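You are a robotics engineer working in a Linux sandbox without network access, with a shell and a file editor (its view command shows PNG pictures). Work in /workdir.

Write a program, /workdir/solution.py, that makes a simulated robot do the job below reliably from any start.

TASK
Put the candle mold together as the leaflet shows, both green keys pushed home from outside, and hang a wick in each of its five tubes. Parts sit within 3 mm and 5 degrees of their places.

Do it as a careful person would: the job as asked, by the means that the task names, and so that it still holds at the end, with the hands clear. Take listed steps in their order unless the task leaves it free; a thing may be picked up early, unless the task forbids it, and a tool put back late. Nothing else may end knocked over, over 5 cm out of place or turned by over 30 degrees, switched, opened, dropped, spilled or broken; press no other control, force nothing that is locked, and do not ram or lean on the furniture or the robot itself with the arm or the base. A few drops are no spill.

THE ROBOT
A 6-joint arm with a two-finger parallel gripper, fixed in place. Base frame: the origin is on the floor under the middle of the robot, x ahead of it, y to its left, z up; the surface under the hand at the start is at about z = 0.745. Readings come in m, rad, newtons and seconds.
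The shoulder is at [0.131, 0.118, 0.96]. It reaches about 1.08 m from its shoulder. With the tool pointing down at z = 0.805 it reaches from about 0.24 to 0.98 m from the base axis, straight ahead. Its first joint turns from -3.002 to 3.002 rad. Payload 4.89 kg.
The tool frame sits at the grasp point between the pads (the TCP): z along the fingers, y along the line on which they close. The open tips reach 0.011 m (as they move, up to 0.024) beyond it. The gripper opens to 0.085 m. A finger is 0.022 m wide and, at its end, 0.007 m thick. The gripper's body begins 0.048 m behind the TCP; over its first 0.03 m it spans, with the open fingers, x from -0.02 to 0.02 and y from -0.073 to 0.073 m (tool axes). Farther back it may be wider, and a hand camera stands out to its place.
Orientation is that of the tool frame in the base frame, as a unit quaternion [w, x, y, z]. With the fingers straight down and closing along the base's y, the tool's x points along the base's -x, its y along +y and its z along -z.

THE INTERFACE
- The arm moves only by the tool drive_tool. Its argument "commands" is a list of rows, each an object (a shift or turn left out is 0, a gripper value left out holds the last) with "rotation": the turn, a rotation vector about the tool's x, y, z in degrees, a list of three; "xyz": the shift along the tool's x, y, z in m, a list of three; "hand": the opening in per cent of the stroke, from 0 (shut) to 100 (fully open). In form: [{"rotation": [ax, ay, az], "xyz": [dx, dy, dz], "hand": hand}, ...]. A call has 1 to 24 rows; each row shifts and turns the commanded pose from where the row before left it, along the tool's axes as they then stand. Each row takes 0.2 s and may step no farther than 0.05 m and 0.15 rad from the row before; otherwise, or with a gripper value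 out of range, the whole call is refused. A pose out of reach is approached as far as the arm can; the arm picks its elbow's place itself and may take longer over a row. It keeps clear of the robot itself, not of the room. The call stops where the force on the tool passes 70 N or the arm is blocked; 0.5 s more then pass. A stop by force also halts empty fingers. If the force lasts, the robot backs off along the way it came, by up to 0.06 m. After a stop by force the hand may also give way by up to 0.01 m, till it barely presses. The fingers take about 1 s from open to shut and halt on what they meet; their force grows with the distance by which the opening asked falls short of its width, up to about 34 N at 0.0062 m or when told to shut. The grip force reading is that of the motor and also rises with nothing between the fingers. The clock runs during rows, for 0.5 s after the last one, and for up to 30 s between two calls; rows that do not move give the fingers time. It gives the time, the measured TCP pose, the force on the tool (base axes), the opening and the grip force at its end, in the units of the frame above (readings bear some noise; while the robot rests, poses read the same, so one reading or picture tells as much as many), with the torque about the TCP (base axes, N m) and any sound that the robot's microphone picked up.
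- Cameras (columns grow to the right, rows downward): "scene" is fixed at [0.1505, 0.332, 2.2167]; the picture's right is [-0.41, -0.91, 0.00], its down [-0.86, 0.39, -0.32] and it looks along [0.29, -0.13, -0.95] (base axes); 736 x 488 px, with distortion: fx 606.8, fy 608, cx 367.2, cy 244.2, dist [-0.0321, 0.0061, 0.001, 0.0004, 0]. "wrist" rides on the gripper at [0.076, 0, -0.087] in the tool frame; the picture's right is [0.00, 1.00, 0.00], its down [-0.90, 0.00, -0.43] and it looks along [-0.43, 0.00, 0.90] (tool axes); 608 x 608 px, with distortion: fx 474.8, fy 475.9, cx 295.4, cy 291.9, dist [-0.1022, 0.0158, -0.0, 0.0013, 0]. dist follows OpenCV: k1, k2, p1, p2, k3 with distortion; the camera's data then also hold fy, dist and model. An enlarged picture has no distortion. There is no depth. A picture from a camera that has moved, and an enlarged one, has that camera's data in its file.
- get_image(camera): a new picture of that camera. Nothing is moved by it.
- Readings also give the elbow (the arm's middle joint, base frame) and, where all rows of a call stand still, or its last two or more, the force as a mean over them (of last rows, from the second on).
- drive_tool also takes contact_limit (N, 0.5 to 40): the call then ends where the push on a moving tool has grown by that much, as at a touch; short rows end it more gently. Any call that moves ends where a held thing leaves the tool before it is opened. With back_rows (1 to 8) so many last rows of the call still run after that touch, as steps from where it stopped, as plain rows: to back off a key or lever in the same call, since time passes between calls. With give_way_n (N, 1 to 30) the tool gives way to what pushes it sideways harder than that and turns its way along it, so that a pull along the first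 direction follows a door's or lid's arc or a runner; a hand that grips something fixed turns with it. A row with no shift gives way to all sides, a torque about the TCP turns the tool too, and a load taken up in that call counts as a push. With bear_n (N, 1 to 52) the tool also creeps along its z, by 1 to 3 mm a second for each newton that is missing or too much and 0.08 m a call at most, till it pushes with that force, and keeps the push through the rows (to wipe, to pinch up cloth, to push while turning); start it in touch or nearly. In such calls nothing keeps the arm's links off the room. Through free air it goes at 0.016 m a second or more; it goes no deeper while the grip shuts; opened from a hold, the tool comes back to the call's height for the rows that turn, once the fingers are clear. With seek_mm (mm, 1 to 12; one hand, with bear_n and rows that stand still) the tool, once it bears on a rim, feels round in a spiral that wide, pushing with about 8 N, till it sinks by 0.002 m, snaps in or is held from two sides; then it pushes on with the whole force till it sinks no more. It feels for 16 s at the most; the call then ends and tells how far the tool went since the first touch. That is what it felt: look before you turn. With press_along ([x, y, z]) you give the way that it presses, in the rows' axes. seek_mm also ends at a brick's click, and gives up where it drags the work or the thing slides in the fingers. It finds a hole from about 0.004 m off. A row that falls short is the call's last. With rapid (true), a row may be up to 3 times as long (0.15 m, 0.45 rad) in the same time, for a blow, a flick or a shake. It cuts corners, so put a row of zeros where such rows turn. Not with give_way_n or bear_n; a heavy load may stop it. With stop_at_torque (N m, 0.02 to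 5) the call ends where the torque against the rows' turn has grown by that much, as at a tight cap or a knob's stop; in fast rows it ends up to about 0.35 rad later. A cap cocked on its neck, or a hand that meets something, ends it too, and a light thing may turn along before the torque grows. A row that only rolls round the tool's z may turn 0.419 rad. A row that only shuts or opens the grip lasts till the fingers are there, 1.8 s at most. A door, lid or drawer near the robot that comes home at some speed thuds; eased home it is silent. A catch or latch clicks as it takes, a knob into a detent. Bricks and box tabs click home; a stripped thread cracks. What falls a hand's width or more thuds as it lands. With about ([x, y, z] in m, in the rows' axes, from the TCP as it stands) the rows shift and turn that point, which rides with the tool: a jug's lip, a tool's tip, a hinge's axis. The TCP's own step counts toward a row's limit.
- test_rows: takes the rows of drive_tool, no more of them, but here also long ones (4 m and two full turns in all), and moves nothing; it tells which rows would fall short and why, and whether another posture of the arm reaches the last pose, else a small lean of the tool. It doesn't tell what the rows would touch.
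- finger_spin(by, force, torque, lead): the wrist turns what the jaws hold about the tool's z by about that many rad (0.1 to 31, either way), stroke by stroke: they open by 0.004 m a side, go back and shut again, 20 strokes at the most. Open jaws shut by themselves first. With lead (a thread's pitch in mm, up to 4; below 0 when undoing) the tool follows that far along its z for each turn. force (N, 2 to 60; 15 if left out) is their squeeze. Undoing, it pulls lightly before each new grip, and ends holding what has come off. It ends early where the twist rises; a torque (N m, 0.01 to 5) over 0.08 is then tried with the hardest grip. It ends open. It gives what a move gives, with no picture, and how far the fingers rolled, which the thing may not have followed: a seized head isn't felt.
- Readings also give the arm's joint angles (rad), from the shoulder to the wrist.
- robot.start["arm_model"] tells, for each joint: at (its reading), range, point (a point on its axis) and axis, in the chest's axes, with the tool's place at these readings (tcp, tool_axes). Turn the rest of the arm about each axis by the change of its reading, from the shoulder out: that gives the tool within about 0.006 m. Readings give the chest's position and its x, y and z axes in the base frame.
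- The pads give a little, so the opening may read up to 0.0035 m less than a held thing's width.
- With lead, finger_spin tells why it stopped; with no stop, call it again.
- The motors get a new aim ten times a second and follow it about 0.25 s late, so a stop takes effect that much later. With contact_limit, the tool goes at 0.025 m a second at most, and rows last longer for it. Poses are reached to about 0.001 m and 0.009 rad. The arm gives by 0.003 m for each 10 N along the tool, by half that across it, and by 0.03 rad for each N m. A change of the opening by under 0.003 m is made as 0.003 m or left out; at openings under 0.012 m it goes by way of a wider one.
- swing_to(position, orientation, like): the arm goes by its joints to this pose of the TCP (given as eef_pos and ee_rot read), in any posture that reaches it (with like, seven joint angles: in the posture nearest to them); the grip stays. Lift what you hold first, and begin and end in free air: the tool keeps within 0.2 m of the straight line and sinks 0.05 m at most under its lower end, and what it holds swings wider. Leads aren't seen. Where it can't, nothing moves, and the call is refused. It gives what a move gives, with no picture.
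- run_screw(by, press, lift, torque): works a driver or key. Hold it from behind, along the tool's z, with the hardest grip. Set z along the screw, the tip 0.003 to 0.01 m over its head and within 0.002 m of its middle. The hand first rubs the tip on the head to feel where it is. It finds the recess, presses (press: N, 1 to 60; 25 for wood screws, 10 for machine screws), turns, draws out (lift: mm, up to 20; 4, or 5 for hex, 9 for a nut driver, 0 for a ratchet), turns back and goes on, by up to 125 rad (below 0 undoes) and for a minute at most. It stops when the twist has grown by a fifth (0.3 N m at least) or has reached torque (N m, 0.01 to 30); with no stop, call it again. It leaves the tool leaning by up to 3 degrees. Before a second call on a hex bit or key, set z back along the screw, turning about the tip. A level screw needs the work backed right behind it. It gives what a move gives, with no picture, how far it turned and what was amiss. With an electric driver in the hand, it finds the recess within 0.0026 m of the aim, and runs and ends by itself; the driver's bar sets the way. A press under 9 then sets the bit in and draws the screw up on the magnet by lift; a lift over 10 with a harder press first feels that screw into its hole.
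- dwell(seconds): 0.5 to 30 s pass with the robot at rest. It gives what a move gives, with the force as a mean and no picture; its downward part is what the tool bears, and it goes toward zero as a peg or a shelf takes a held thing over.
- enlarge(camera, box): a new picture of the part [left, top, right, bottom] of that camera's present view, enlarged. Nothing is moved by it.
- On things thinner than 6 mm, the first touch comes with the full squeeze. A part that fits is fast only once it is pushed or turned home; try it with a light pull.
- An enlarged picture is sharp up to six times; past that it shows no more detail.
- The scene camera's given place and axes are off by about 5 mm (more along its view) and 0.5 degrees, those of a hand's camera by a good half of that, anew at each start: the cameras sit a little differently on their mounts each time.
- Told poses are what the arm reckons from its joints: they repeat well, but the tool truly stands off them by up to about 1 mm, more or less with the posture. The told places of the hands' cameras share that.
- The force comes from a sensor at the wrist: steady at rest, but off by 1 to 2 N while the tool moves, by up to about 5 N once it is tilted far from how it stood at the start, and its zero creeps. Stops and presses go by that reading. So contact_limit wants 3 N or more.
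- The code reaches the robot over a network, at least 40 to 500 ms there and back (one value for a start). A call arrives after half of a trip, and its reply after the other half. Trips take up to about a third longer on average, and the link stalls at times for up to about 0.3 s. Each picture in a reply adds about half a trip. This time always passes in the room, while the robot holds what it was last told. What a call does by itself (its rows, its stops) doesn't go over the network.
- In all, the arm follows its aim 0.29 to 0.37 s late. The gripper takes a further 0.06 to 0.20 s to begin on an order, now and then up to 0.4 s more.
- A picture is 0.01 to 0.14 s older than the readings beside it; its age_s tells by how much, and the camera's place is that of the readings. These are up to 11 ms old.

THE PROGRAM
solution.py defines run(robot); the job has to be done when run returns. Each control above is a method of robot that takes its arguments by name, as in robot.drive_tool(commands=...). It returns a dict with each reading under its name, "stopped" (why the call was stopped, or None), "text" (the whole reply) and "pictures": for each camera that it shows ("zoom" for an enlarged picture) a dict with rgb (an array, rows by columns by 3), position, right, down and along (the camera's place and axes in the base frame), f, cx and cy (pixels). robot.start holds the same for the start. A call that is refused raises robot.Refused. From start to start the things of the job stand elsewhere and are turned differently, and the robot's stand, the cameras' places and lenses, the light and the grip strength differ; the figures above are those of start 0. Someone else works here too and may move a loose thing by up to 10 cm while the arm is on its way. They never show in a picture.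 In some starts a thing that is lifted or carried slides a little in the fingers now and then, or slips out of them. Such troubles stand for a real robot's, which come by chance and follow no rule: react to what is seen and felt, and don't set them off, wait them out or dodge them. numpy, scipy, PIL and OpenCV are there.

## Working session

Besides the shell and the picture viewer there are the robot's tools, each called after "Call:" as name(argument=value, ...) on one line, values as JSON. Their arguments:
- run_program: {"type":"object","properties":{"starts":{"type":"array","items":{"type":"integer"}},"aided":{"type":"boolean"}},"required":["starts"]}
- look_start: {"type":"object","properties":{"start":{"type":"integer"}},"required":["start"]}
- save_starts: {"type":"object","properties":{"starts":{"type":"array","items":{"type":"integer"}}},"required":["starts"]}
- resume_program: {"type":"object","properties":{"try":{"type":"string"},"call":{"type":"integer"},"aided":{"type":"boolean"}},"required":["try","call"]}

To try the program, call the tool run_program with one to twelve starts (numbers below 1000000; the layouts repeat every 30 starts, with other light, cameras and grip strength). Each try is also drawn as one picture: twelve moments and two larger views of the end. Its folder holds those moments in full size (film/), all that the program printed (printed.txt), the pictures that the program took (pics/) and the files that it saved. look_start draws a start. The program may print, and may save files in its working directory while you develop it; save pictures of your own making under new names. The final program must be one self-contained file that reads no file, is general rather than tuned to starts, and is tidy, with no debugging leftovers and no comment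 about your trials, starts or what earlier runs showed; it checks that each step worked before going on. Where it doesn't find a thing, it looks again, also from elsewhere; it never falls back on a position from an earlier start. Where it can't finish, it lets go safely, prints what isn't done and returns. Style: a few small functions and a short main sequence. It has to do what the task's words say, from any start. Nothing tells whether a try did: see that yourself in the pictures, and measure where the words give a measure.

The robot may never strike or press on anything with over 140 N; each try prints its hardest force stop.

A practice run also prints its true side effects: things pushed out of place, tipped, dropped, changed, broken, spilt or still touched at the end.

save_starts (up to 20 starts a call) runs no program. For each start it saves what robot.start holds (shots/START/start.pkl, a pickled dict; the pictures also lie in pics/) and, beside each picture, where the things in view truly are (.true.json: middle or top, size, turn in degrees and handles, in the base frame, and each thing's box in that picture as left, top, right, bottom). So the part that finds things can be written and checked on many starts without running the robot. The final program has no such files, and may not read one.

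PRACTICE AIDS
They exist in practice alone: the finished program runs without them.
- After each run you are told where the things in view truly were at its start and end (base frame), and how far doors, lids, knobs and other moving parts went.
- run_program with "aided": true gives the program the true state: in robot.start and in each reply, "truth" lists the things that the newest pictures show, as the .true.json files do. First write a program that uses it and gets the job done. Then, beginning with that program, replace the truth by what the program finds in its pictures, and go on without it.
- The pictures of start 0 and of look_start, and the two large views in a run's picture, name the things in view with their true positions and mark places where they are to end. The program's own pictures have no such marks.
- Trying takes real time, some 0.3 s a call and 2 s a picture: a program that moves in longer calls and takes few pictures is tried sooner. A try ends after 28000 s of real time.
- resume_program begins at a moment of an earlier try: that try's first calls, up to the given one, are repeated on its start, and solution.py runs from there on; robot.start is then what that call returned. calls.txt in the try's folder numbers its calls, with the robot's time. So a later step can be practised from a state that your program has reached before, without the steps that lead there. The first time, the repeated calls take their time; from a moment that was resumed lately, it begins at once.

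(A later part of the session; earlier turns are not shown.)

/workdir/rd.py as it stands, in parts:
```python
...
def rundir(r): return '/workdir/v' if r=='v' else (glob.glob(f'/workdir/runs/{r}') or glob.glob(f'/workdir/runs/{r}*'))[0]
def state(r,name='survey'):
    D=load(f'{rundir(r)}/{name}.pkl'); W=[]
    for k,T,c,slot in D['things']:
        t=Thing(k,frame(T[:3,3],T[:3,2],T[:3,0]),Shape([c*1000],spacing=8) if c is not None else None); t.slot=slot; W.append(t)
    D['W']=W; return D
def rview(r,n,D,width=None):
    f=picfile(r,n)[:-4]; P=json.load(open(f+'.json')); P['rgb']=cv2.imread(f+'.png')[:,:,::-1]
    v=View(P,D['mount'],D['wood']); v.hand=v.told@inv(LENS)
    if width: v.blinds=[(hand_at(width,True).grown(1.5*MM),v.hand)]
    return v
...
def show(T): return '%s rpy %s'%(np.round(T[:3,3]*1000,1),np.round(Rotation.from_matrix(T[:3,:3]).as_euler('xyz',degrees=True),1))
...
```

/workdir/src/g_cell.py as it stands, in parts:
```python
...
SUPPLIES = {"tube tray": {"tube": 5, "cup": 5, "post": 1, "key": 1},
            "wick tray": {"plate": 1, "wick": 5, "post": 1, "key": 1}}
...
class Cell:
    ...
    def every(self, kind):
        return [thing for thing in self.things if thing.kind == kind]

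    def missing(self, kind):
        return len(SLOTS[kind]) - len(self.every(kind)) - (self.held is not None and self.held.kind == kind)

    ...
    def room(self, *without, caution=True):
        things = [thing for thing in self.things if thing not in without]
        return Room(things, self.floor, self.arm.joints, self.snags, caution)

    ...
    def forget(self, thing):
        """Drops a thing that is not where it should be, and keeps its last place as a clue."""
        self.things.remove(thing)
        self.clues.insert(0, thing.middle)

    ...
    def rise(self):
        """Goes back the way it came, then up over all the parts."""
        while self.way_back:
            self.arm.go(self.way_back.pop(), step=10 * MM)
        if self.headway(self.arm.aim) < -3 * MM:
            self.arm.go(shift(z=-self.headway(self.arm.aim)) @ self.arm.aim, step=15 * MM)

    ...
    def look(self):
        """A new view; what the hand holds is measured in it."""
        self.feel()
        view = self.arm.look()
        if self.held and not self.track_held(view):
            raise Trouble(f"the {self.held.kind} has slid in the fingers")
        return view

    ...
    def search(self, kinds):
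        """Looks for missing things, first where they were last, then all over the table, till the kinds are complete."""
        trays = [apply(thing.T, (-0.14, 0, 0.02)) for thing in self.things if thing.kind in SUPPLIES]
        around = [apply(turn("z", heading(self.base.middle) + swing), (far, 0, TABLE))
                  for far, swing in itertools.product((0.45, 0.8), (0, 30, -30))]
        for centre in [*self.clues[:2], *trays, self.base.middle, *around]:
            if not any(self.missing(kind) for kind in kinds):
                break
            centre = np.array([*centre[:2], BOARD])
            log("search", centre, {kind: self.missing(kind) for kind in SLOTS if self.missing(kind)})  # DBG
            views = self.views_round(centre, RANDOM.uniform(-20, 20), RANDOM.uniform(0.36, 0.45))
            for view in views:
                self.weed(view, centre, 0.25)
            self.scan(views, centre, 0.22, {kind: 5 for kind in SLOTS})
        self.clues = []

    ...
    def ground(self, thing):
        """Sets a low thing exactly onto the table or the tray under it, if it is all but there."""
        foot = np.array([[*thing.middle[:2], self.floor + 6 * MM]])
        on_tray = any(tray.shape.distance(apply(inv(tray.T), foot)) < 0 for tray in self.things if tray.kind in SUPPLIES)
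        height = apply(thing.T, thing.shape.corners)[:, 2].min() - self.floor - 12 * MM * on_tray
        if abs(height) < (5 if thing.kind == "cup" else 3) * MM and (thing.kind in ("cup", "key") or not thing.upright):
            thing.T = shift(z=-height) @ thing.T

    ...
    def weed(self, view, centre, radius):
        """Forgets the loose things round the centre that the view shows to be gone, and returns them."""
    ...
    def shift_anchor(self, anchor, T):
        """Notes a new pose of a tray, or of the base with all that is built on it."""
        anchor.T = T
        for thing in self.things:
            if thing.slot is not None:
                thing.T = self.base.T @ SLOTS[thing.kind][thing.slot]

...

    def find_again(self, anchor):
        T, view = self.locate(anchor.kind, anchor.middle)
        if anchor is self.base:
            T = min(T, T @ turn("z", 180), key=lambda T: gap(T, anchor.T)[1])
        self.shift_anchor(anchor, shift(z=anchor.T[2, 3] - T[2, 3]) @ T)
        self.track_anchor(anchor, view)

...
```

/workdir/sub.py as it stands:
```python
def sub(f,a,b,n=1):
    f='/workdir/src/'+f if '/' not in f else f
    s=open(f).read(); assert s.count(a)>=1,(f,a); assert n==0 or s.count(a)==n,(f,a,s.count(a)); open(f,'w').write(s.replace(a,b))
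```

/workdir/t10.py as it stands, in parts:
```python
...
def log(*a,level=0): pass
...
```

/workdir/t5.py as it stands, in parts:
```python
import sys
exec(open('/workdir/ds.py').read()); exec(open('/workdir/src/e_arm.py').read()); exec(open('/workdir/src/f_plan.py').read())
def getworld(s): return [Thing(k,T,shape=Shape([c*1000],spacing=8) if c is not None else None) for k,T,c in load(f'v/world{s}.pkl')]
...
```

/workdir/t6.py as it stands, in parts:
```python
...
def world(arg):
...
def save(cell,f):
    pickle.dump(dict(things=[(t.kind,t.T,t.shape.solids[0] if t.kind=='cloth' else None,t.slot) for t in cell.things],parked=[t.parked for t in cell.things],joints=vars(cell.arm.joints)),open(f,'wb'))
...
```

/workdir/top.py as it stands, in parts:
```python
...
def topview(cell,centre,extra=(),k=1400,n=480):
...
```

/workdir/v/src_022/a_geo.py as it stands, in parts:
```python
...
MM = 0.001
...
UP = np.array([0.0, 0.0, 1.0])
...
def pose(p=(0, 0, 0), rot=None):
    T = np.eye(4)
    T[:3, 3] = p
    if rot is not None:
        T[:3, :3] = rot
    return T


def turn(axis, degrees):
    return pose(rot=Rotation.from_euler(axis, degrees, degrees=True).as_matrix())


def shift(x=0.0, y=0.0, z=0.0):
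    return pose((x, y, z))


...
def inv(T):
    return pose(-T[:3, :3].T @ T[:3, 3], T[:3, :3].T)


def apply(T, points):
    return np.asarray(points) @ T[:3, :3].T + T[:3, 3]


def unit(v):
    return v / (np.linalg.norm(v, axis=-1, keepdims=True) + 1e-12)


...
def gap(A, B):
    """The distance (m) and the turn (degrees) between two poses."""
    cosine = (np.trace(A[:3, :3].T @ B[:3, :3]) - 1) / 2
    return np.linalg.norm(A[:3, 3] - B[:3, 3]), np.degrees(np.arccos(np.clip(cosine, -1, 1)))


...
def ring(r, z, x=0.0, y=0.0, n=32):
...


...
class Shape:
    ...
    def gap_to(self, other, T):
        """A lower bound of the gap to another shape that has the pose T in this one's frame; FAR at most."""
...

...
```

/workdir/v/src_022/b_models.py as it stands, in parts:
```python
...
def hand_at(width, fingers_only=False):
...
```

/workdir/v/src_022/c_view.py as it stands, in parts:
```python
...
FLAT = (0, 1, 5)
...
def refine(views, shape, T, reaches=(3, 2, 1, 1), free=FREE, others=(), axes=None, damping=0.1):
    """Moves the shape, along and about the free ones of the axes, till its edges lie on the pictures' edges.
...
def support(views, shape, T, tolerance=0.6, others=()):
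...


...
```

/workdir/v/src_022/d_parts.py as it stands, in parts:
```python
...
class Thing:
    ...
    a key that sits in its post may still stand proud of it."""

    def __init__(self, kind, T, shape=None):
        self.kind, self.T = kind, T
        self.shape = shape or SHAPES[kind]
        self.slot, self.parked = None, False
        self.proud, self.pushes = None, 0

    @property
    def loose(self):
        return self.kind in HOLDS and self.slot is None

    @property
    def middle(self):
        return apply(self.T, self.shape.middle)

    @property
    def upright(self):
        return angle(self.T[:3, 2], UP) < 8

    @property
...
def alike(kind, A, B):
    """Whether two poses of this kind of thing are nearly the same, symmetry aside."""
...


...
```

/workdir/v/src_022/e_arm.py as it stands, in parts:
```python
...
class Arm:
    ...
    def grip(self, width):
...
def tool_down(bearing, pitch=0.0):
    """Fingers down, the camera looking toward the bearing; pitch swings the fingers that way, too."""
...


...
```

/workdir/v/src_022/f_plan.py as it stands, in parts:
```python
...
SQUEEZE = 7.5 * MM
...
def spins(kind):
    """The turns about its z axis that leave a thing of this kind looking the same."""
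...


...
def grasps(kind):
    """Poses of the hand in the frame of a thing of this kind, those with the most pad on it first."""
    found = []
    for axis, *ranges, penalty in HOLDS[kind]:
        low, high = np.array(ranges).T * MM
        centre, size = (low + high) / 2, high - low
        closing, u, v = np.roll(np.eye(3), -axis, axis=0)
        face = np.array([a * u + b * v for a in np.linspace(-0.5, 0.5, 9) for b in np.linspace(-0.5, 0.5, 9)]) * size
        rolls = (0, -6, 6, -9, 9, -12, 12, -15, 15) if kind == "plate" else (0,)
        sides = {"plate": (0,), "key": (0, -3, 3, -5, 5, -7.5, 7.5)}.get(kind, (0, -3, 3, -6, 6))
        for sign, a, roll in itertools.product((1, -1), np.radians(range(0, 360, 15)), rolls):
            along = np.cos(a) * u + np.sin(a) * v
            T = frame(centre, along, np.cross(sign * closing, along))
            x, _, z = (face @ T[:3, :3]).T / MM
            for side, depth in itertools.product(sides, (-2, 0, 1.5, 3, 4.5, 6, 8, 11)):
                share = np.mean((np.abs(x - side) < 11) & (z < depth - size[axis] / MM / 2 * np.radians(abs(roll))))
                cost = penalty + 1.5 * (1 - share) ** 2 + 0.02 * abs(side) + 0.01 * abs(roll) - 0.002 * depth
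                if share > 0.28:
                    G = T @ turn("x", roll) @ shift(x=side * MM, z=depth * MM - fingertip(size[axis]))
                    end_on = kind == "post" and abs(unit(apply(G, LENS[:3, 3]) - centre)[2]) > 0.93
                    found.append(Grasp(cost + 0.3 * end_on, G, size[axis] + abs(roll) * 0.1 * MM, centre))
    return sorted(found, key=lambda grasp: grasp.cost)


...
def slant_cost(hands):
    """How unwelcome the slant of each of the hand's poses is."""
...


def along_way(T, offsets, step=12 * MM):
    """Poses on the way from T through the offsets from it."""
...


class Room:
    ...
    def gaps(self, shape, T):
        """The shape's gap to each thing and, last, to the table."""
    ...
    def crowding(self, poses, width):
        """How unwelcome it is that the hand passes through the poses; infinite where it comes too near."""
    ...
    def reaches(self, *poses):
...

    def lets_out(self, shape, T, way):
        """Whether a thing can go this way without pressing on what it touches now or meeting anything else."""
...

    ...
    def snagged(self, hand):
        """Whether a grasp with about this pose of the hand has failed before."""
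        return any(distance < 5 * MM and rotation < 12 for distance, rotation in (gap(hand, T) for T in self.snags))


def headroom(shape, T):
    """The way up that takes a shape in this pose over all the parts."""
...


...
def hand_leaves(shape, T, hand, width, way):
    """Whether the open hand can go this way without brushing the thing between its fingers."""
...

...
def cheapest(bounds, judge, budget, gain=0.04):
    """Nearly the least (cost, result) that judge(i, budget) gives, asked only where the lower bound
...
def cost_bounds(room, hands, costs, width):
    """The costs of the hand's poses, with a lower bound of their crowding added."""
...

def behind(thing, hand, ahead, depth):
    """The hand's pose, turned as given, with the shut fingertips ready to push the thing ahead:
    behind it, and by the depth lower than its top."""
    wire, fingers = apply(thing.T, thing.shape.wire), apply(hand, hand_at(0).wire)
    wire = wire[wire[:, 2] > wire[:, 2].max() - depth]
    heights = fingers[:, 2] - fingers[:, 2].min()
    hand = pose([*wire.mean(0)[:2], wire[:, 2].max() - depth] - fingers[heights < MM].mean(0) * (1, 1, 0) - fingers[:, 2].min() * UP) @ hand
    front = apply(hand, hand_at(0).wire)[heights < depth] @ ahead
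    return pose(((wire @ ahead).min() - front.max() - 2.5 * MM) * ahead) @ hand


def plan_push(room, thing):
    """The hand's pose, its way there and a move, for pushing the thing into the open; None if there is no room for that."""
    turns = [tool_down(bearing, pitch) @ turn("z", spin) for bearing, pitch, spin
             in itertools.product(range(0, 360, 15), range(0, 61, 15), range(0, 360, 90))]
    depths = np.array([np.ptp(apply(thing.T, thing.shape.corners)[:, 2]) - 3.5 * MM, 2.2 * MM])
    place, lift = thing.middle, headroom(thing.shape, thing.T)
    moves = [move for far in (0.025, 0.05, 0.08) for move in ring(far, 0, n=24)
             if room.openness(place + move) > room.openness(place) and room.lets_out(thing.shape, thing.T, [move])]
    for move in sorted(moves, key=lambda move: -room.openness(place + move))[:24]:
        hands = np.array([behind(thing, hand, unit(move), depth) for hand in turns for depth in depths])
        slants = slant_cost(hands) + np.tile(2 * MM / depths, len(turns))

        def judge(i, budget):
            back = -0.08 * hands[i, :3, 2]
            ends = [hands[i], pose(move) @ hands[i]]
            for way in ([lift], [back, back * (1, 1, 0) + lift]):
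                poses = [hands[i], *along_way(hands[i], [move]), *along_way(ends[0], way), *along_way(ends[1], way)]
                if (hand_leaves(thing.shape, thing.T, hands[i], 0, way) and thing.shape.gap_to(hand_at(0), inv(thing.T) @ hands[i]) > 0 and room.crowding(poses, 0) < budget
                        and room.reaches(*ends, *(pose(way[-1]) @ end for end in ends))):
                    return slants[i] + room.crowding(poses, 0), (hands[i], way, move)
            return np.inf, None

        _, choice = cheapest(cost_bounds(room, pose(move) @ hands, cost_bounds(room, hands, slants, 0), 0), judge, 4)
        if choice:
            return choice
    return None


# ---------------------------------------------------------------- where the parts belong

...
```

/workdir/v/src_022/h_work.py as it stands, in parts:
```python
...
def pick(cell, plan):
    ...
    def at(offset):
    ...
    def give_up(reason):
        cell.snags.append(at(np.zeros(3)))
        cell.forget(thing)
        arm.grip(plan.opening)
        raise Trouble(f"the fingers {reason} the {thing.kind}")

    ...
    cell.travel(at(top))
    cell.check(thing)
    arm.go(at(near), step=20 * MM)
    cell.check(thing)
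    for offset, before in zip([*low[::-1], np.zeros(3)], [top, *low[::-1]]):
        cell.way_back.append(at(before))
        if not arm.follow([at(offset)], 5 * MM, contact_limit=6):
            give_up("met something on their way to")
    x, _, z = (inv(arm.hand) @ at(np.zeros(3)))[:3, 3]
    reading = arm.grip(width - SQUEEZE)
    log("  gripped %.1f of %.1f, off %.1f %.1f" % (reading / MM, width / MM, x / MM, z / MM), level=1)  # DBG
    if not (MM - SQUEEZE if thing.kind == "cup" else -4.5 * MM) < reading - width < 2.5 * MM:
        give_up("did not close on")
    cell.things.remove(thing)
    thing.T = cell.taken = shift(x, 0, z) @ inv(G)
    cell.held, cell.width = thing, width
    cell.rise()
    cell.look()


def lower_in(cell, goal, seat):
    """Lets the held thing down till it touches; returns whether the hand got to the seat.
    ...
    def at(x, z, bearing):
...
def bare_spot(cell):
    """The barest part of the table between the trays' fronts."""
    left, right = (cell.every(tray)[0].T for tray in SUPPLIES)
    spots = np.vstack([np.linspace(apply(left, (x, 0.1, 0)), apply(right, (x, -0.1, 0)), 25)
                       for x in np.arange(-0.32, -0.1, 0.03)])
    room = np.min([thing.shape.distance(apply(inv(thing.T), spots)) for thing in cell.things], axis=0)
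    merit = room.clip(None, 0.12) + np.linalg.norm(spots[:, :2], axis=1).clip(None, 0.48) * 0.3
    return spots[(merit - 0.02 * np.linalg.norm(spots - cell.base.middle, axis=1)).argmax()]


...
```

```bash
cd /workdir; export OMP_NUM_THREADS=1 OPENBLAS_NUM_THREADS=1; cat > t.py <<'E'
from sub import sub
sub('f_plan.py','''                share = np.mean((np.abs(x - side) < 11) & (z < depth - size[axis] / MM / 2 * np.radians(abs(roll))))
                cost = penalty + 1.5 * (1 - share) ** 2 + 0.02 * abs(side) + 0.01 * abs(roll) - 0.002 * depth
                if share > 0.28:
''','''                covered = (np.abs(x - side) < 11) & (z < depth - size[axis] / MM / 2 * np.radians(abs(roll)))
                past_middle = kind not in ("cup", "tube") or covered.reshape(9, 9)[:, 1:-1].all(1).sum() > 1
                cost = penalty + 1.5 * (1 - covered.mean()) ** 2 + 0.02 * abs(side) + 0.01 * abs(roll) - 0.002 * depth
                if covered.mean() > 0.28 and past_middle:
''')
sub('f_plan.py','''        """Whether a grasp with about this pose of the hand has failed before."""
        return any(distance < 5 * MM and rotation < 12 for distance, rotation in (gap(hand, T) for T in self.snags))
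''','''        """Whether grasps with about this pose of the hand have more than one mark against them."""
        return sum(distance < 5 * MM and rotation < 12 for distance, rotation in (gap(hand, T) for T in self.snags)) > 1
''')
sub('h_work.py','''        cell.snags.append(at(np.zeros(3)))
        cell.forget(thing)
''','''        cell.snags += [at(np.zeros(3))] * 2
        cell.forget(thing)
''')
sub('h_work.py','''    x, _, z = (inv(arm.hand) @ at(np.zeros(3)))[:3, 3]
    reading = arm.grip(width - SQUEEZE)
    log("  gripped %.1f of %.1f, off %.1f %.1f" % (reading / MM, width / MM, x / MM, z / MM), level=1)  # DBG
    if not (MM - SQUEEZE if thing.kind == "cup" else -4.5 * MM) < reading - width < 2.5 * MM:
        give_up("did not close on")
    cell.things.remove(thing)
    thing.T = cell.taken = shift(x, 0, z) @ inv(G)
    cell.held, cell.width = thing, width
    cell.rise()
    cell.look()
''','''    x, _, z = (inv(arm.hand) @ at(np.zeros(3)))[:3, 3]
    excess, skewed = arm.grip(width - SQUEEZE) - width, not alike(thing.kind, inv(G), inv(plan.pinch))
    log("  gripped %.1f of %.1f, off %.1f %.1f" % (arm.width / MM, width / MM, x / MM, z / MM), level=1)  # DBG
    if not (MM - SQUEEZE if thing.kind == "cup" else -4.5 * MM) < excess < (4.5 if skewed else 2.5) * MM:
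        give_up("did not close on")
    cell.things.remove(thing)
    thing.T = cell.taken = shift(x, 0, z) @ inv(plan.pinch if excess > 1.2 * MM else G)
    cell.held, cell.width = thing, width
    cell.snags.append(arm.hand)
    cell.rise()
    cell.look()
    cell.snags.pop()
''')
sub('h_work.py','''    excess, skewed = arm.grip(width - SQUEEZE) - width, not alike(thing.kind, inv(G), inv(plan.pinch))
''','''    excess = arm.grip(width - SQUEEZE) - width
    skewed = min(gap(spin @ G, plan.pinch)[1] for spin in spins(thing.kind)) > 5
''')
sub('g_cell.py','''            for view in views:
                self.weed(view, centre, 0.25)
''','''            self.correct_anchors(views)
            for view in views:
                self.weed(view, centre, 0.25)
''')
sub('g_cell.py','''    def find_again(self, anchor):''','''    def correct_anchors(self, views):
        """Notes it if the views show that a tray or the base has been pushed."""
        for anchor in [thing for thing in self.things if thing.kind in ("base", *SUPPLIES)]:
            others = self.others(anchor)
            T = refine(views, anchor.shape, anchor.T, (12, 8, 5, 3, 2, 1), FLAT, others)
            before, after = (support(views, anchor.shape, P, 0.8, others) for P in (anchor.T, T))
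            log("  correct", anchor.kind, (T[:3, 3] - anchor.T[:3, 3]) / MM, "%.2f deg" % gap(T, anchor.T)[1], "%.2f -> %.2f" % (before, after), level=1)  # DBG
            if after > max(before + 0.08, 0.4):
                self.shift_anchor(anchor, T)

    def find_again(self, anchor):''')
E
python3 t.py; cat t6.py; cat t10.py | head -40
```

```text
# virtual run: plans all moves on a saved world (dataset start number, or RUN:DUMP) with ideal execution
exec(open('/workdir/rd.py').read())
import types
def world(arg):
    cell=Cell.__new__(Cell)
    if ':' in arg:
        r,n=arg.split(':'); D=state(r,n); W=D['W']; J=Kinematics.__new__(Kinematics); vars(J).update(D['joints'])
        for t,p in zip(W,D['parked']): t.parked=p
    else:
        W=[Thing(k,T,Shape([c*1000],spacing=8) if c is not None else None) for k,T,c in load(f'v/world{arg}.pkl')]; J=Kinematics(load(f'shots/{arg}/start.pkl'))
    cell.snags=[]; cell.clues=[]; cell.things,cell.held,cell.arm=W,None,types.SimpleNamespace(joints=J); cell.base=cell.every('base')[0]; cell.floor=cell.base.T[2,3]-18*MM
    return cell
def save(cell,f):
    pickle.dump(dict(things=[(t.kind,t.T,t.shape.solids[0] if t.kind=='cloth' else None,t.slot) for t in cell.things],parked=[t.parked for t in cell.things],joints=vars(cell.arm.joints)),open(f,'wb'))
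def log(*a,level=0): pass
def vstep(cell,kind):
    """one ideal step; returns a note or None"""
    t0=time.time(); p=next(filter(None,plans(cell,kind)),None)
    if p is None:
        for t in cell.every(kind):
            c=t.loose and (kind in ("cup","key","plate") or not t.upright) and plan_push(cell.room(t),t)
            if c:
                t.T=pose(c[2])@t.T
                low=apply(t.T,t.shape.corners)[:,2].min()
                if cell.room(t).gaps(t.shape,t.T).min()>4*MM: t.T=shift(z=cell.floor-low)@t.T
                return 'PUSH %s %s s%.0f (%.0fs)'%(kind,np.round(c[2][:2]/MM),angle(c[0][:3,2],-UP),time.time()-t0)
        return None
    t=p.thing; c,g=best_goal(cell.room(t),p.goals,p.grasp.G,p.grasp.width,6)
    hand=t.T@p.pinch
    note='%s%s%s %.1f'%(t.kind,'' if t.upright else '~','' if g.slot is not None else '>rack' if g.anchor else '>stand' if g.T[2,2]>0.9 else '>lie',p.cost)
    if angle(hand[:3,2],-UP)>20: note+=' s%.0f'%angle(hand[:3,2],-UP)
    if len(p.way)>1: note+=' w%d'%len(p.way)
    if time.time()-t0>10: note+=' (%.0fs)'%(time.time()-t0)
    t.T=shift(z=-g.drop)@g.T; t.parked=True; cell.claim(t)
    if len(p.goals)==192:
        up=t.T[2,:3]; rs=[np.eye(4)]*(t.kind in('cup','key'))+[turn(*r) for r in LYING[t.kind]]; r=max(rs,key=lambda r:r[2,:3]@up)
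        note+=' TOPPLE(%.0f off)'%angle(r[2,:3],up); t.T=table_goals(cell,t.kind,[r])[3].T; t.T=shift(*(g.T-t.T)[:2,3])@t.T
    return note
if __name__=='__main__':
  for arg in sys.argv[1:]:
    cell=world(arg); t00=time.time(); out=[]
    for _ in range(int(os.environ.get('N',45))):
        kind=next((k for k in SLOTS if cell.open_slots(k)),None)
        if kind is None: break
        note=vstep(cell,kind); out.append(note or 'FAIL')
        if not note: save(cell,'v/fail_%s.pkl'%arg.replace(':','_')); break
    print(arg,'%.0fs:'%(time.time()-t00),', '.join(out),flush=True)
# t10.py RUN DUMP kind looks...  : runs detect on saved pictures (things of that kind which are loose are dropped unless KEEP=1); draws v/a.png
exec(open('/workdir/rd.py').read())
def log(*a,level=0): pass
def redetect(r,dump,kind,looks,centre,radius=0.22,count=1,drop=None,width=0.0001):
    D=state(r,dump); W=[t for t in D['W'] if not (drop is not None and t.kind==kind and np.linalg.norm((t.middle-drop)[:2])<0.04)]
    views=[rview(r,n,D,width) for n in looks]; LOG.clear(); t0=time.time()
    found=detect(views,kind,np.array(centre),radius,W,count)
    print(r,looks,[describe(t) for t in found],'%.0fs'%(time.time()-t0))
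    for k,seed,v,s,T in LOG: print('    seed',np.round(seed*1000),'%.1f score %.2f'%(v,s),describe(Thing(k,T)))
    return views,found
def picture(rows,name='v/a.png',half=70,k=2):
    ims=[]
    for views,T,shape in rows:
        for v in views[:4]:
            u=v.project(apply(T,shape.middle)[None])[0].clip(half,607-half).astype(int)
            ims.append(draw(v,[(shape,T)],k,(u[0]-half,u[1]-half,u[0]+half,u[1]+half)))
    cv2.imwrite(name,tile(ims,4))
```

```bash
cd /workdir; export OMP_NUM_THREADS=1 OPENBLAS_NUM_THREADS=1; cat > t.py <<'E'
exec(open('/workdir/t6.py').read().split("if __name__")[0])
import re
def log(*a,level=0): print('   ',*a)
for run in sys.argv[1:]:
    L=open(rundir(run)+'/log.txt').read().split('\n'); k=-1
    for i,l in enumerate(L):
        if l.startswith('TROUBLE'): k+=1; first=True
        if l.startswith('search') and k>=0 and first:
            first=False
            looks=[int(x.split('#')[1]) for x in itertools.takewhile(lambda x:x.startswith('    '),L[i+1:]) if 'look' in x]
            cell=world(run+':trouble%d'%k); D=state(run,'trouble%d'%k); t0=time.time()
            print(run,k,looks); cell.correct_anchors([rview(run,n,D,0.02) for n in looks])
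            if run=='022_start42' and k==9: save(cell,'v/s42.pkl')
E
(python3 t.py 022_start42 022_start43 022_start45 > v/o1.txt & python3 t.py 022_start44 022_start46 022_start47 > v/o2.txt; wait); cat v/o1.txt v/o2.txt | awk '/correct/{ if ($(NF)-$(NF-2)>0.04) print p, $0; n++; next} {p=$1" "$2} END{print n}'; grep -B3 -A12 "no .* can be taken" runs/022_start44/log.txt | grep -v "^    " | cut -c1-140
```

```text
022_start42 0       correct base [-0.92 -0.56  0.  ] 0.07 deg 0.67 -> 0.86
022_start42 0       correct wick tray [-0.39  0.78  0.  ] 0.18 deg 0.59 -> 0.63
022_start42 1       correct base [-0.39 -0.67  0.  ] 0.02 deg 0.64 -> 0.80
022_start42 3       correct base [ 1.03 -0.77  0.  ] 0.53 deg 0.84 -> 0.93
022_start42 4       correct base [-1.12 -0.1   0.  ] 0.07 deg 0.72 -> 0.81
022_start42 4       correct tube tray [-3.3  -2.35  0.  ] 0.10 deg 0.62 -> 0.73
022_start42 5       correct base [-4.84  0.09  0.  ] 1.93 deg 0.17 -> 0.64
022_start42 6       correct wick tray [-0.92  1.    0.  ] 0.02 deg 0.44 -> 0.65
022_start42 8       correct tube tray [  1.93 -11.34   0.  ] 1.30 deg 0.29 -> 0.49
022_start42 8       correct wick tray [-0.82  1.04  0.  ] 0.16 deg 0.53 -> 0.58
022_start42 9       correct base [-0.28 -0.26  0.  ] 0.03 deg 0.77 -> 0.83
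022_start42 9       correct tube tray [  1.9  -11.65   0.  ] 1.23 deg 0.27 -> 0.55
022_start42 10       correct tube tray [  1.89 -11.37   0.  ] 1.25 deg 0.26 -> 0.56
022_start42 10       correct wick tray [-0.22  1.57  0.  ] 0.17 deg 0.57 -> 0.68
022_start42 11       correct tube tray [  2.01 -11.52   0.  ] 1.26 deg 0.27 -> 0.54
022_start42 11       correct wick tray [-0.25  1.63  0.  ] 0.06 deg 0.68 -> 0.77
022_start42 12       correct tube tray [  2.28 -11.53   0.  ] 1.22 deg 0.28 -> 0.54
022_start42 12       correct wick tray [-3.12  1.85  0.  ] 0.14 deg 0.48 -> 0.62
022_start42 13       correct tube tray [  1.82 -11.46   0.  ] 1.17 deg 0.27 -> 0.53
022_start42 13       correct wick tray [-1.14  1.26  0.  ] 0.06 deg 0.58 -> 0.64
022_start42 14       correct base [-0.14 -0.22  0.  ] 0.09 deg 0.76 -> 0.81
022_start42 14       correct tube tray [  2.03 -11.49   0.  ] 1.21 deg 0.26 -> 0.53
022_start42 14       correct wick tray [0.24 1.62 0.  ] 0.03 deg 0.67 -> 0.75
022_start42 15       correct tube tray [  1.86 -11.54   0.  ] 1.31 deg 0.27 -> 0.58
022_start42 15       correct wick tray [-1.85  1.83  0.  ] 0.18 deg 0.49 -> 0.55
022_start42 16       correct tube tray [  1.96 -11.47   0.  ] 1.41 deg 0.26 -> 0.57
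022_start42 16       correct wick tray [-2.31  1.59  0.  ] 0.03 deg 0.45 -> 0.62
022_start43 0       correct base [-0.55 -0.32  0.  ] 0.09 deg 0.83 -> 0.93
022_start43 0       correct tube tray [0.39 2.03 0.  ] 1.29 deg 0.52 -> 0.63
022_start43 1       correct tube tray [0.28 0.56 0.  ] 0.00 deg 0.68 -> 0.77
022_start43 2       correct base [-0.35 -0.46  0.  ] 0.03 deg 0.85 -> 0.94
022_start43 2       correct tube tray [1.03 0.21 0.  ] 0.06 deg 0.52 -> 0.61
022_start43 3       correct tube tray [0.27 0.18 0.  ] 0.04 deg 0.66 -> 0.73
022_start43 4       correct tube tray [0.23 0.29 0.  ] 0.03 deg 0.67 -> 0.73
022_start43 5       correct tube tray [0.57 0.23 0.  ] 0.01 deg 0.65 -> 0.70
022_start43 6       correct base [-2.48 -1.81  0.  ] 0.35 deg 0.05 -> 0.76
022_start43 6       correct tube tray [0.15 0.58 0.  ] 0.02 deg 0.65 -> 0.71
022_start43 7       correct tube tray [0.4  0.24 0.  ] 0.05 deg 0.63 -> 0.73
022_start43 8       correct base [-1.56 -2.74  0.  ] 0.17 deg 0.36 -> 0.91
022_start43 8       correct tube tray [0.21 0.81 0.  ] 0.01 deg 0.58 -> 0.64
022_start43 8       correct wick tray [-2.47  4.12  0.  ] 0.87 deg 0.27 -> 0.62
022_start43 9       correct base [-0.55 -3.89  0.  ] 0.29 deg 0.24 -> 0.88
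022_start43 9       correct tube tray [0.27 0.52 0.  ] 0.01 deg 0.63 -> 0.68
022_start45 0       correct base [0.19 0.59 0.  ] 0.03 deg 0.74 -> 0.88
022_start45 0       correct tube tray [-0.66  1.07  0.  ] 0.23 deg 0.42 -> 0.49
022_start45 0       correct wick tray [ 2.55 -0.27  0.  ] 0.01 deg 0.40 -> 0.45
022_start45 1       correct base [ 1.78 -1.35  0.  ] 0.30 deg 0.60 -> 0.79
022_start45 2       correct base [-0.76  1.32  0.  ] 0.01 deg 0.62 -> 0.88
022_start45 2       correct tube tray [-3.05 -2.79  0.  ] 0.05 deg 0.29 -> 0.62
022_start45 3       correct base [0.92 0.85 0.  ] 0.10 deg 0.47 -> 0.87
022_start45 3       correct tube tray [-0.3   2.19  0.  ] 0.08 deg 0.49 -> 0.53
022_start45 3       correct wick tray [-0.06  1.81  0.  ] 0.05 deg 0.52 -> 0.64
022_start45 4       correct base [ 2.09 -0.97  0.  ] 0.15 deg 0.76 -> 0.81
022_start45 4       correct tube tray [  1.67 -10.38   0.  ] 1.08 deg 0.29 -> 0.59
022_start45 5       correct base [0.34 0.43 0.  ] 0.18 deg 0.73 -> 0.90
022_start45 5       correct tube tray [  2.06 -10.18   0.  ] 1.06 deg 0.33 -> 0.55
022_start44 0       correct tube tray [0.45 0.13 0.  ] 0.03 deg 0.60 -> 0.67
022_start44 1       correct tube tray [0.65 0.53 0.  ] 0.01 deg 0.57 -> 0.72
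022_start44 2       correct wick tray [10.74 -3.36  0.  ] 3.93 deg 0.31 -> 0.39
022_start44 3       correct base [ 1.71 -0.43  0.  ] 0.04 deg 0.82 -> 0.91
022_start44 4       correct wick tray [ 3.07 -1.42  0.  ] 0.87 deg 0.39 -> 0.46
022_start44 5       correct base [0.27 0.38 0.  ] 0.02 deg 0.78 -> 0.84
022_start44 5       correct tube tray [-0.15 -1.02  0.  ] 0.21 deg 0.56 -> 0.64
022_start44 6       correct tube tray [-0.4  -1.08  0.  ] 0.18 deg 0.50 -> 0.55
022_start44 6       correct wick tray [-0.18  2.14  0.  ] 0.05 deg 0.38 -> 0.56
022_start44 7       correct base [-0.18 -0.7   0.  ] 0.02 deg 0.83 -> 0.94
022_start44 7       correct tube tray [0.15 0.81 0.  ] 0.31 deg 0.53 -> 0.58
022_start44 8       correct tube tray [-0.67 -0.64  0.  ] 0.27 deg 0.39 -> 0.55
022_start44 9       correct tube tray [1.16 0.   0.  ] 0.11 deg 0.45 -> 0.63
022_start44 10       correct tube tray [0.32 0.16 0.  ] 0.34 deg 0.50 -> 0.61
022_start44 11       correct wick tray [-0.45  1.58  0.  ] 0.19 deg 0.42 -> 0.56
022_start44 13       correct tube tray [ 0.59 -0.19  0.  ] 0.11 deg 0.56 -> 0.61
022_start44 13       correct wick tray [3.3  1.71 0.  ] 1.33 deg 0.41 -> 0.49
022_start44 14       correct tube tray [ 0.97 -0.08  0.  ] 0.17 deg 0.56 -> 0.61
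022_start44 14       correct wick tray [2.88 1.93 0.  ] 1.37 deg 0.40 -> 0.47
022_start44 15       correct tube tray [1.16 0.07 0.  ] 0.22 deg 0.49 -> 0.57
022_start44 15       correct wick tray [2.73 2.68 0.  ] 1.42 deg 0.30 -> 0.40
022_start44 16       correct tube tray [0.91 0.21 0.  ] 0.02 deg 0.49 -> 0.58
022_start44 16       correct wick tray [0.52 1.8  0.  ] 0.16 deg 0.35 -> 0.48
022_start44 17       correct tube tray [0.97 0.19 0.  ] 0.27 deg 0.52 -> 0.58
022_start44 17       correct wick tray [-0.29  1.43  0.  ] 0.38 deg 0.54 -> 0.65
022_start46 0       correct base [0.29 0.78 0.  ] 0.20 deg 0.62 -> 0.83
022_start46 0       correct tube tray [ 0.94 -4.47  0.  ] 0.97 deg 0.37 -> 0.68
022_start46 2       correct base [0.53 0.03 0.  ] 0.07 deg 0.69 -> 0.77
022_start46 3       correct base [-0.37 -0.46  0.  ] 0.23 deg 0.63 -> 0.88
022_start46 3       correct tube tray [0.7 0.1 0. ] 0.09 deg 0.58 -> 0.66
022_start46 4       correct base [-0.93 -0.33  0.  ] 0.02 deg 0.55 -> 0.90
022_start46 5       correct wick tray [1.31 0.68 0.  ] 0.12 deg 0.42 -> 0.53
022_start46 6       correct tube tray [2.02 3.66 0.  ] 0.14 deg 0.35 -> 0.66
022_start47 0       correct base [-0.29 -0.25  0.  ] 0.06 deg 0.85 -> 0.89
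022_start47 0       correct wick tray [-1.08  0.45  0.  ] 0.07 deg 0.48 -> 0.59
022_start47 1       correct base [ 0.13 -0.72  0.  ] 0.08 deg 0.69 -> 0.84
022_start47 1       correct tube tray [0.66 0.32 0.  ] 0.13 deg 0.49 -> 0.54
022_start47 1       correct wick tray [-1.68  0.54  0.  ] 0.08 deg 0.41 -> 0.55
022_start47 2       correct base [-0.57 -0.51  0.  ] 0.05 deg 0.77 -> 0.89
022_start47 2       correct tube tray [-0.4   0.77  0.  ] 0.32 deg 0.52 -> 0.56
022_start47 3       correct base [-0.67 -0.42  0.  ] 0.03 deg 0.76 -> 0.91
022_start47 3       correct tube tray [-0.15  0.71  0.  ] 0.33 deg 0.52 -> 0.57
022_start47 5       correct tube tray [0.65 1.06 0.  ] 0.35 deg 0.43 -> 0.51
022_start47 5       correct wick tray [-1.93  0.61  0.  ] 0.23 deg 0.39 -> 0.58
022_start47 6       correct tube tray [0.47 0.63 0.  ] 0.38 deg 0.52 -> 0.65
022_start47 6       correct wick tray [-1.57  2.17  0.  ] 0.25 deg 0.29 -> 0.54
022_start47 7       correct base [-0.29  0.52  0.  ] 0.10 deg 0.70 -> 0.75
022_start47 7       correct tube tray [0.59 0.76 0.  ] 0.35 deg 0.46 -> 0.58
022_start47 7       correct wick tray [-0.52 -4.43  0.  ] 0.00 deg 0.23 -> 0.50
022_start47 8       correct base [-0.61 -0.8   0.  ] 0.01 deg 0.71 -> 0.84
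022_start47 8       correct tube tray [-1.39  0.    0.  ] 0.07 deg 0.52 -> 0.60
022_start47 8       correct wick tray [-3.96  2.39  0.  ] 0.05 deg 0.34 -> 0.60
022_start47 9       correct wick tray [-0.24  1.09  0.  ] 0.13 deg 0.48 -> 0.54
022_start47 10       correct wick tray [-1.64  0.69  0.  ] 0.10 deg 0.31 -> 0.52
022_start47 11       correct base [-0.13 -0.82  0.  ] 0.01 deg 0.64 -> 0.82
022_start47 11       correct tube tray [-1.02  0.86  0.  ] 0.41 deg 0.45 -> 0.58
022_start47 11       correct wick tray [-2.34  1.19  0.  ] 1.40 deg 0.19 -> 0.57
207
  tactic 0 0 1.6 False [414s #129]
  tactic 0 0 3 False [414s #129]
  tactic 1 12 5 True [414s #129]
TROUBLE no cup can be taken [425s #129]
search [0.8 0.5 0.8] {'cup': 1} [425s #129]
  found cup [768, 512, 765] tilt 0 slot None [459s #137]
  tactic 1 48 0.5 False [459s #137]
  tactic 1 48 0.9 False [460s #137]
--
  tactic 0 0 1.6 False [3261s #747]
  tactic 0 0 3 False [3261s #747]
  tactic 2 144 5 True [3261s #747]
TROUBLE no tube can be taken [3281s #747]
search [0.8 0.3 0.8] {'tube': 2} [3281s #747]
  found tube [770, 319, 814] tilt 0 slot None [3315s #755]
search [0.8 0.3 0.8] {'tube': 1} [3315s #755]
```

```bash
cd /workdir; export OMP_NUM_THREADS=1 OPENBLAS_NUM_THREADS=1; cat > x.py <<'E'
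from sub import sub
s=open('src/g_cell.py').read()
a=s.index('    def correct_anchors'); b=s.index('    def find_again')
new='''    def correct_trays(self, views, centre):
        """Notes it if the views show that a tray near the centre has been pushed."""
        for tray in self.trays:
            if np.linalg.norm(tray.middle - centre) < 0.3:
                others = self.others(tray)
                T = refine(views, tray.shape, tray.T, (12, 8, 5, 3, 2, 1), FLAT, others)
                before, after = (support(views, tray.shape, P, 0.8, others) for P in (tray.T, T))
                log("  correct", tray.kind, (T[:3, 3] - tray.T[:3, 3]) / MM, "%.2f deg" % gap(T, tray.T)[1], "%.2f -> %.2f" % (before, after), level=1)  # DBG
                if after > max(before + 0.1, 0.4):
                    tray.T = T

'''
open('src/g_cell.py','w').write(s[:a]+new+s[b:])
sub('g_cell.py','self.correct_anchors(views)','self.correct_trays(views, centre)')
sub('g_cell.py','''    def missing(self, kind):''','''    @property
    def trays(self):
        return [thing for thing in self.things if thing.kind in SUPPLIES]

    def missing(self, kind):''')
sub('g_cell.py','''        trays = [apply(thing.T, (-0.14, 0, 0.02)) for thing in self.things if thing.kind in SUPPLIES]''','''        trays = [apply(tray.T, (-0.14, 0, 0.02)) for tray in self.trays]''')
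sub('g_cell.py','''for tray in self.things if tray.kind in SUPPLIES)''','''for tray in self.trays)''')
sub('h_work.py','''    left, right = (cell.every(tray)[0].T for tray in SUPPLIES)''','''    left, right = (tray.T for tray in cell.trays)''')
E
python3 x.py; grep -n "^plan\|TROUBLE\|set down\|DROP" runs/022_start45/log.txt | sed -n '/tube/,$p' | tail -42 | cut -c1-140;  (N=1 timeout 500 python3 t6.py v:s42 > v/o1.txt & N=3 timeout 500 python3 t6.py 022_start43:s459 > v/o2.txt; wait); cat v/o1.txt v/o2.txt
```

```text
424:plan plate [647, -260, 772] tilt 0 slot None cost 1.40 tip [  0.    1.2 -10.6] slant 12 way 1 [687s #248]
441:DROP plate [ 621.3 -198.5  950.7] [716s #261]
442:TROUBLE dropped on purpose [716s #261]
454:plan plate [570, -161, 765] tilt 6 slot None cost 0.28 tip [ 0.   0.  -6.5] slant 0 way 1 [738s #269]
490:  set down plate [627, 69, 848] tilt 0 slot None [-0.2  0.3 90. ] 0.3 deg [799s #290]
505:plan key [641, 322, 767] tilt 0 slot None cost 0.32 tip [-13.7   0.    3.5] slant 0 way 1 [811s #295]
521:DROP key [570.5 227.4 947.8] [835s #307]
522:TROUBLE dropped on purpose [835s #307]
537:plan key [587, -271, 767] tilt 0 slot None cost 0.02 tip [-6.2  0.   3.5] slant 0 way 1 [926s #316]
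565:  set down key [402, 274, 755] tilt 0 slot None [294.7 -70.6 -18. ] 0.3 deg [986s #335]
568:plan key [402, 274, 755] tilt 0 slot None cost 0.29 tip [-13.7   0.    3.5] slant 0 way 1 [990s #336]
600:  set down key [723, 13, 863] tilt 0 slot None [-116.3   -0.4   90. ] 0.1 deg [1041s #355]
606:plan key [284, 144, 752] tilt 90 slot None cost 1.39 tip [-6.2 -3.5 11. ] slant 45 way 1 [1063s #355]
634:  set down key [395, 273, 755] tilt 0 slot None [306.6 -61.4 -18. ] 0.3 deg [1119s #374]
637:plan key [395, 273, 755] tilt 0 slot None cost 0.31 tip [-13.7   0.    3.5] slant 0 way 1 [1122s #375]
668:  set down key [532, 123, 863] tilt 0 slot None [114.7   0.4  90. ] 0.0 deg [1174s #394]
707:plan tube [720, 370, 815] tilt 0 slot None cost 0.26 tip [ 0.  0. 97.] slant 0 way 1 [1220s #416]
737:  set down tube [690, 32, 812] tilt 0 slot None [-73.   -0.5  -4. ] 0.0 deg [1264s #435]
739:plan tube [720, 470, 815] tilt 0 slot None cost 0.30 tip [ 0.  0. 97.] slant 0 way 1 [1265s #435]
769:  set down tube [659, 51, 812] tilt 0 slot None [-36.4  -0.7  -4. ] 0.0 deg [1308s #454]
771:plan tube [720, 420, 814] tilt 0 slot None cost 0.30 tip [ 0.  0. 97.] slant 0 way 1 [1308s #454]
801:  set down tube [628, 69, 812] tilt 0 slot None [-0.6 -1.  -4. ] 0.0 deg [1349s #473]
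803:plan tube [721, 269, 814] tilt 0 slot None cost 0.32 tip [ 0.  0. 97.] slant 0 way 1 [1350s #473]
833:  set down tube [596, 87, 812] tilt 0 slot None [35.8 -0.6 -4. ] 0.0 deg [1393s #492]
840:plan tube [679, 288, 770] tilt 89 slot None cost 0.49 tip [-8.  0. 36.] slant 90 way 3 [1584s #492]
845:TROUBLE a tube is not where it was [1602s #495]
862:plan tube [680, 246, 770] tilt 89 slot None cost 0.49 tip [-8.  0. 36.] slant 90 way 3 [1828s #503]
878:TROUBLE the hand was stopped: stopped in row 7: the held thing left the tool; the commanded pose is now the measured one [1882s #515]
896:plan tube [626, 246, 770] tilt 89 slot None cost -0.01 tip [ -8.   0. 100.] slant 90 way 1 [2126s #524]
923:  set down tube [390, 268, 758] tilt 89 slot None [331.3  -9.   -7. ] 0.0 deg [2181s #542]
927:plan tube [390, 268, 758] tilt 89 slot None cost 1.09 tip [ 3.2  0.  96.8] slant 45 way 1 [2184s #543]
957:  set down tube [565, 103, 812] tilt 0 slot None [70.7  0.8 -4. ] 0.0 deg [2239s #562]
973:plan wick [742, -173, 820] tilt 0 slot None cost 0.12 tip [0. 0. 5.] slant 0 way 1 [2250s #566]
1003:  set down wick [689, 32, 830] tilt 0 slot None [-71.7   1.3 102. ] 0.1 deg [2297s #585]
1005:plan wick [734, -223, 820] tilt 0 slot None cost 0.15 tip [0.  0.  3.5] slant 0 way 1 [2297s #585]
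1035:  set down wick [658, 51, 830] tilt 0 slot None [-35.7   0.3 102. ] 0.0 deg [2352s #604]
1037:plan wick [717, -322, 820] tilt 0 slot None cost 0.14 tip [0.  0.  3.5] slant 0 way 1 [2352s #604]
1067:  set down wick [628, 71, 830] tilt 0 slot None [  0.   -1.5 102. ] 0.0 deg [2405s #623]
1069:plan wick [726, -272, 821] tilt 0 slot None cost 0.12 tip [0.  0.  3.5] slant 0 way 1 [2405s #623]
1099:  set down wick [597, 89, 830] tilt 0 slot None [ 36.4  -1.5 102. ] 0.2 deg [2462s #642]
1101:plan wick [709, -371, 820] tilt 0 slot None cost 0.14 tip [0.  0.  3.5] slant 0 way 1 [2463s #642]
1131:  set down wick [565, 105, 830] tilt 0 slot None [ 72.7   0.3 102. ] 0.2 deg [2522s #661]
v:s42 3s: FAIL
022_start43:s459 189s: tube~>lie 0.4 w2 (102s), tube~ 1.1 s44, tube~>lie 1.3 s32 (83s)
```

```bash
cd /workdir; export OMP_NUM_THREADS=1 OPENBLAS_NUM_THREADS=1; cat > t.py <<'E'
exec(open('/workdir/t6.py').read().split("if __name__")[0])
cell=world('022_start42:s654'); cell.trays[0].T=world('v:s42').trays[0].T; save(cell,'v/s42b.pkl')
E
python3 t.py; (N=3 timeout 560 python3 t6.py v:s42b > v/o1.txt & N=8 timeout 560 python3 t6.py 022_start43:s459 > v/o2.txt; wait); cat v/o1.txt v/o2.txt
```

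```text
v:s42b 105s: PUSH tube [25.  0.] s0 (54s), FAIL
022_start43:s459 216s: tube~>lie 0.4 w2 (105s), tube~ 1.1 s44, tube~>lie 1.3 s32 (86s), tube~ 1.1 s44, tube~>lie 0.0 (18s), tube~ 1.1 s44, wick 0.1, wick 0.1
```

```bash
cd /workdir; export OMP_NUM_THREADS=1 OPENBLAS_NUM_THREADS=1; cat > x.py <<'E'
from sub import sub
s=open('src/f_plan.py').read()
a=s.index('def behind('); b=s.index('# ---------------------------------------------------------------- where the parts belong')
new='''def behind(thing, hand, ahead, depth):
    """The hand's pose, turned as given, with the shut fingertips ready to push the thing ahead:
    behind it, and by the depth lower than its top."""
    wire, fingers = apply(thing.T, thing.shape.wire), apply(hand, hand_at(0).wire)
    level, heights = wire[:, 2].max() - depth, fingers[:, 2] - fingers[:, 2].min()
    wire = wire[wire[:, 2] > level]
    offset = np.array([*(wire.mean(0) - fingers[heights < MM].mean(0))[:2], level - fingers[:, 2].min()])
    overlap = ((fingers[heights < depth] + offset) @ ahead).max() - (wire @ ahead).min()
    return pose(offset - (overlap + 2.5 * MM) * ahead) @ hand


def push_cost(room, thing, hand, move, budget):
    """The cost of pushing the thing by the move from this pose of the hand, and the hand's way there."""
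    lift, back = headroom(thing.shape, thing.T), -0.08 * hand[:3, 2]
    end = pose(move) @ hand
    if thing.shape.gap_to(hand_at(0), inv(thing.T) @ hand) > 0:
        for way in ([lift], [back, back * (1, 1, 0) + lift]):
            cost = room.crowding([hand, *along_way(hand, [move]), *along_way(hand, way), *along_way(end, way)], 0)
            if (cost < budget and hand_leaves(thing.shape, thing.T, hand, 0, way)
                    and room.reaches(hand, end, pose(way[-1]) @ hand, pose(way[-1]) @ end)):
                return cost, way
    return np.inf, None


def plan_push(room, thing):
    """The hand's pose, its way there and a move, for pushing the thing into the open; None if there is no room."""
    turns = [tool_down(bearing, pitch) @ turn("z", spin) for bearing, pitch, spin
             in itertools.product(range(0, 360, 15), range(0, 61, 15), range(0, 360, 90))]
    corners = apply(thing.T, thing.shape.corners)
    depths = [depth for depth in np.ptp(corners[:, 2]) - np.array([3.5, 14.5]) * MM if depth > 3 * MM] + [2.2 * MM]
    length = thing.shape.half * (thing.shape.half == thing.shape.half.max())
    places = apply(thing.T, thing.shape.middle + np.outer((-0.8, 0, 0.8), length))

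    def openness(move):
        return sum(room.openness(place + move) for place in places)

    moves = [move for far in (0.025, 0.05, 0.08) for move in ring(far, 0, n=24)
             if openness(move) > openness(0) and room.lets_out(thing.shape, thing.T, [move])]
    for move in sorted(moves, key=openness, reverse=True)[:24]:
        central = np.array([behind(thing, hand, unit(move), depth) for depth in depths for hand in turns])
        hands = np.vstack([pose(aside * MM * np.cross(UP, unit(move))) @ central for aside in (0, -4, 4)])
        costs = slant_cost(hands) + np.add.outer((0, 0.3, 0.3), np.repeat(2 * MM / np.array(depths), len(turns))).ravel()

        def judge(i, budget):
            cost, way = push_cost(room, thing, hands[i], move, budget - costs[i])
            return costs[i] + cost, (hands[i], way, move)

        _, choice = cheapest(cost_bounds(room, pose(move) @ hands, cost_bounds(room, hands, costs, 0), 0), judge, 4)
        if choice:
            return choice
    return None


'''
open('src/f_plan.py','w').write(s[:a]+new+s[b:])
E
python3 x.py; ls v/fail_*; (N=4 timeout 560 python3 t6.py v:s42b > v/o1.txt & N=4 timeout 560 python3 t6.py 018_start10:end 018_start13:end > v/o2.txt; wait); cat v/o1.txt v/o2.txt
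```

```text
v/fail_0.pkl
v/fail_017_start5_trouble1.pkl
v/fail_1.pkl
v/fail_12.pkl
v/fail_19.pkl
v/fail_v_k10.pkl
v/fail_v_mc_2_10.pkl
v/fail_v_mc_2_20.pkl
v/fail_v_mc_2_22.pkl
v/fail_v_mc_2_24.pkl
v/fail_v_mc_2_27.pkl
v/fail_v_mc_2_28.pkl
v/fail_v_mc_2_30.pkl
v/fail_v_mc_2_36.pkl
v/fail_v_mc_2_38.pkl
v/fail_v_mc_2_7.pkl
v/fail_v_s42.pkl
v/fail_v_s42b.pkl
v:s42b 57s: FAIL
018_start10:end 20s: FAIL
018_start13:end 17s: FAIL
```

```bash
cd /workdir; export OMP_NUM_THREADS=1 OPENBLAS_NUM_THREADS=1; cat > t.py <<'E'
exec(open('/workdir/top.py').read().split("if __name__=='__main__':\n    ims")[0])
cell=world('v:s42b'); thing=[t for t in cell.every('tube') if t.loose][0]; room=cell.room(thing)
length = thing.shape.half * (thing.shape.half == thing.shape.half.max())
places = apply(thing.T, thing.shape.middle + np.outer((-0.8, 0, 0.8), length)); print(places,show(thing.T))
op=lambda move:sum(room.openness(place + move) for place in places)
print(op(0), room.gaps(thing.shape,thing.T).round(4))
for far in (.025,.05,.08):
    for m in ring(far,0,n=24):
        if op(m)>op(0): print(np.round(m[:2]*1000),'%.3f'%op(m),room.lets_out(thing.shape,thing.T,[m]))
cv2.imwrite('v/a.png',topview(cell,thing.middle))
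E
python3 t.py
```

```text
[[ 0.62 -0.04  0.76]
 [ 0.58 -0.04  0.76]
 [ 0.54 -0.04  0.76]] [633.9 -44.  756.2] rpy [ -0.  -88.6  -1.1]
0.5048767207562923 [0.02 0.   0.03 0.03 0.03 0.03 0.03 0.03 0.03 0.03 0.03 0.03 0.03 0.03 0.03 0.03 0.03 0.03 0.03 0.03 0.03 0.03 0.03 0.03 0.03 0.03 0.03 0.03 0.03 0.03 0.03 0.03 0.03 0.03 0.  ]
[22. 12.] 0.512 False
[18. 18.] 0.529 False
[13. 22.] 0.545 False
[ 6. 24.] 0.555 False
[ 0. 25.] 0.561 False
[-6. 24.] 0.565 False
[-12.  22.] 0.565 False
[-18.  18.] 0.552 False
[-22.  12.] 0.536 False
[-24.   6.] 0.517 False
[35. 35.] 0.513 False
[25. 43.] 0.545 False
[13. 48.] 0.575 False
[ 0. 50.] 0.588 False
[-13.  48.] 0.601 False
[-25.  43.] 0.613 False
[-35.  35.] 0.600 False
[-43.  25.] 0.566 False
[-48.  13.] 0.529 False
[21. 77.] 0.561 False
[ 0. 80.] 0.589 False
[-21.  77.] 0.609 False
[-40.  69.] 0.613 False
[-57.  57.] 0.613 False
[-69.  40.] 0.603 False
[-77.  21.] 0.544 False
```

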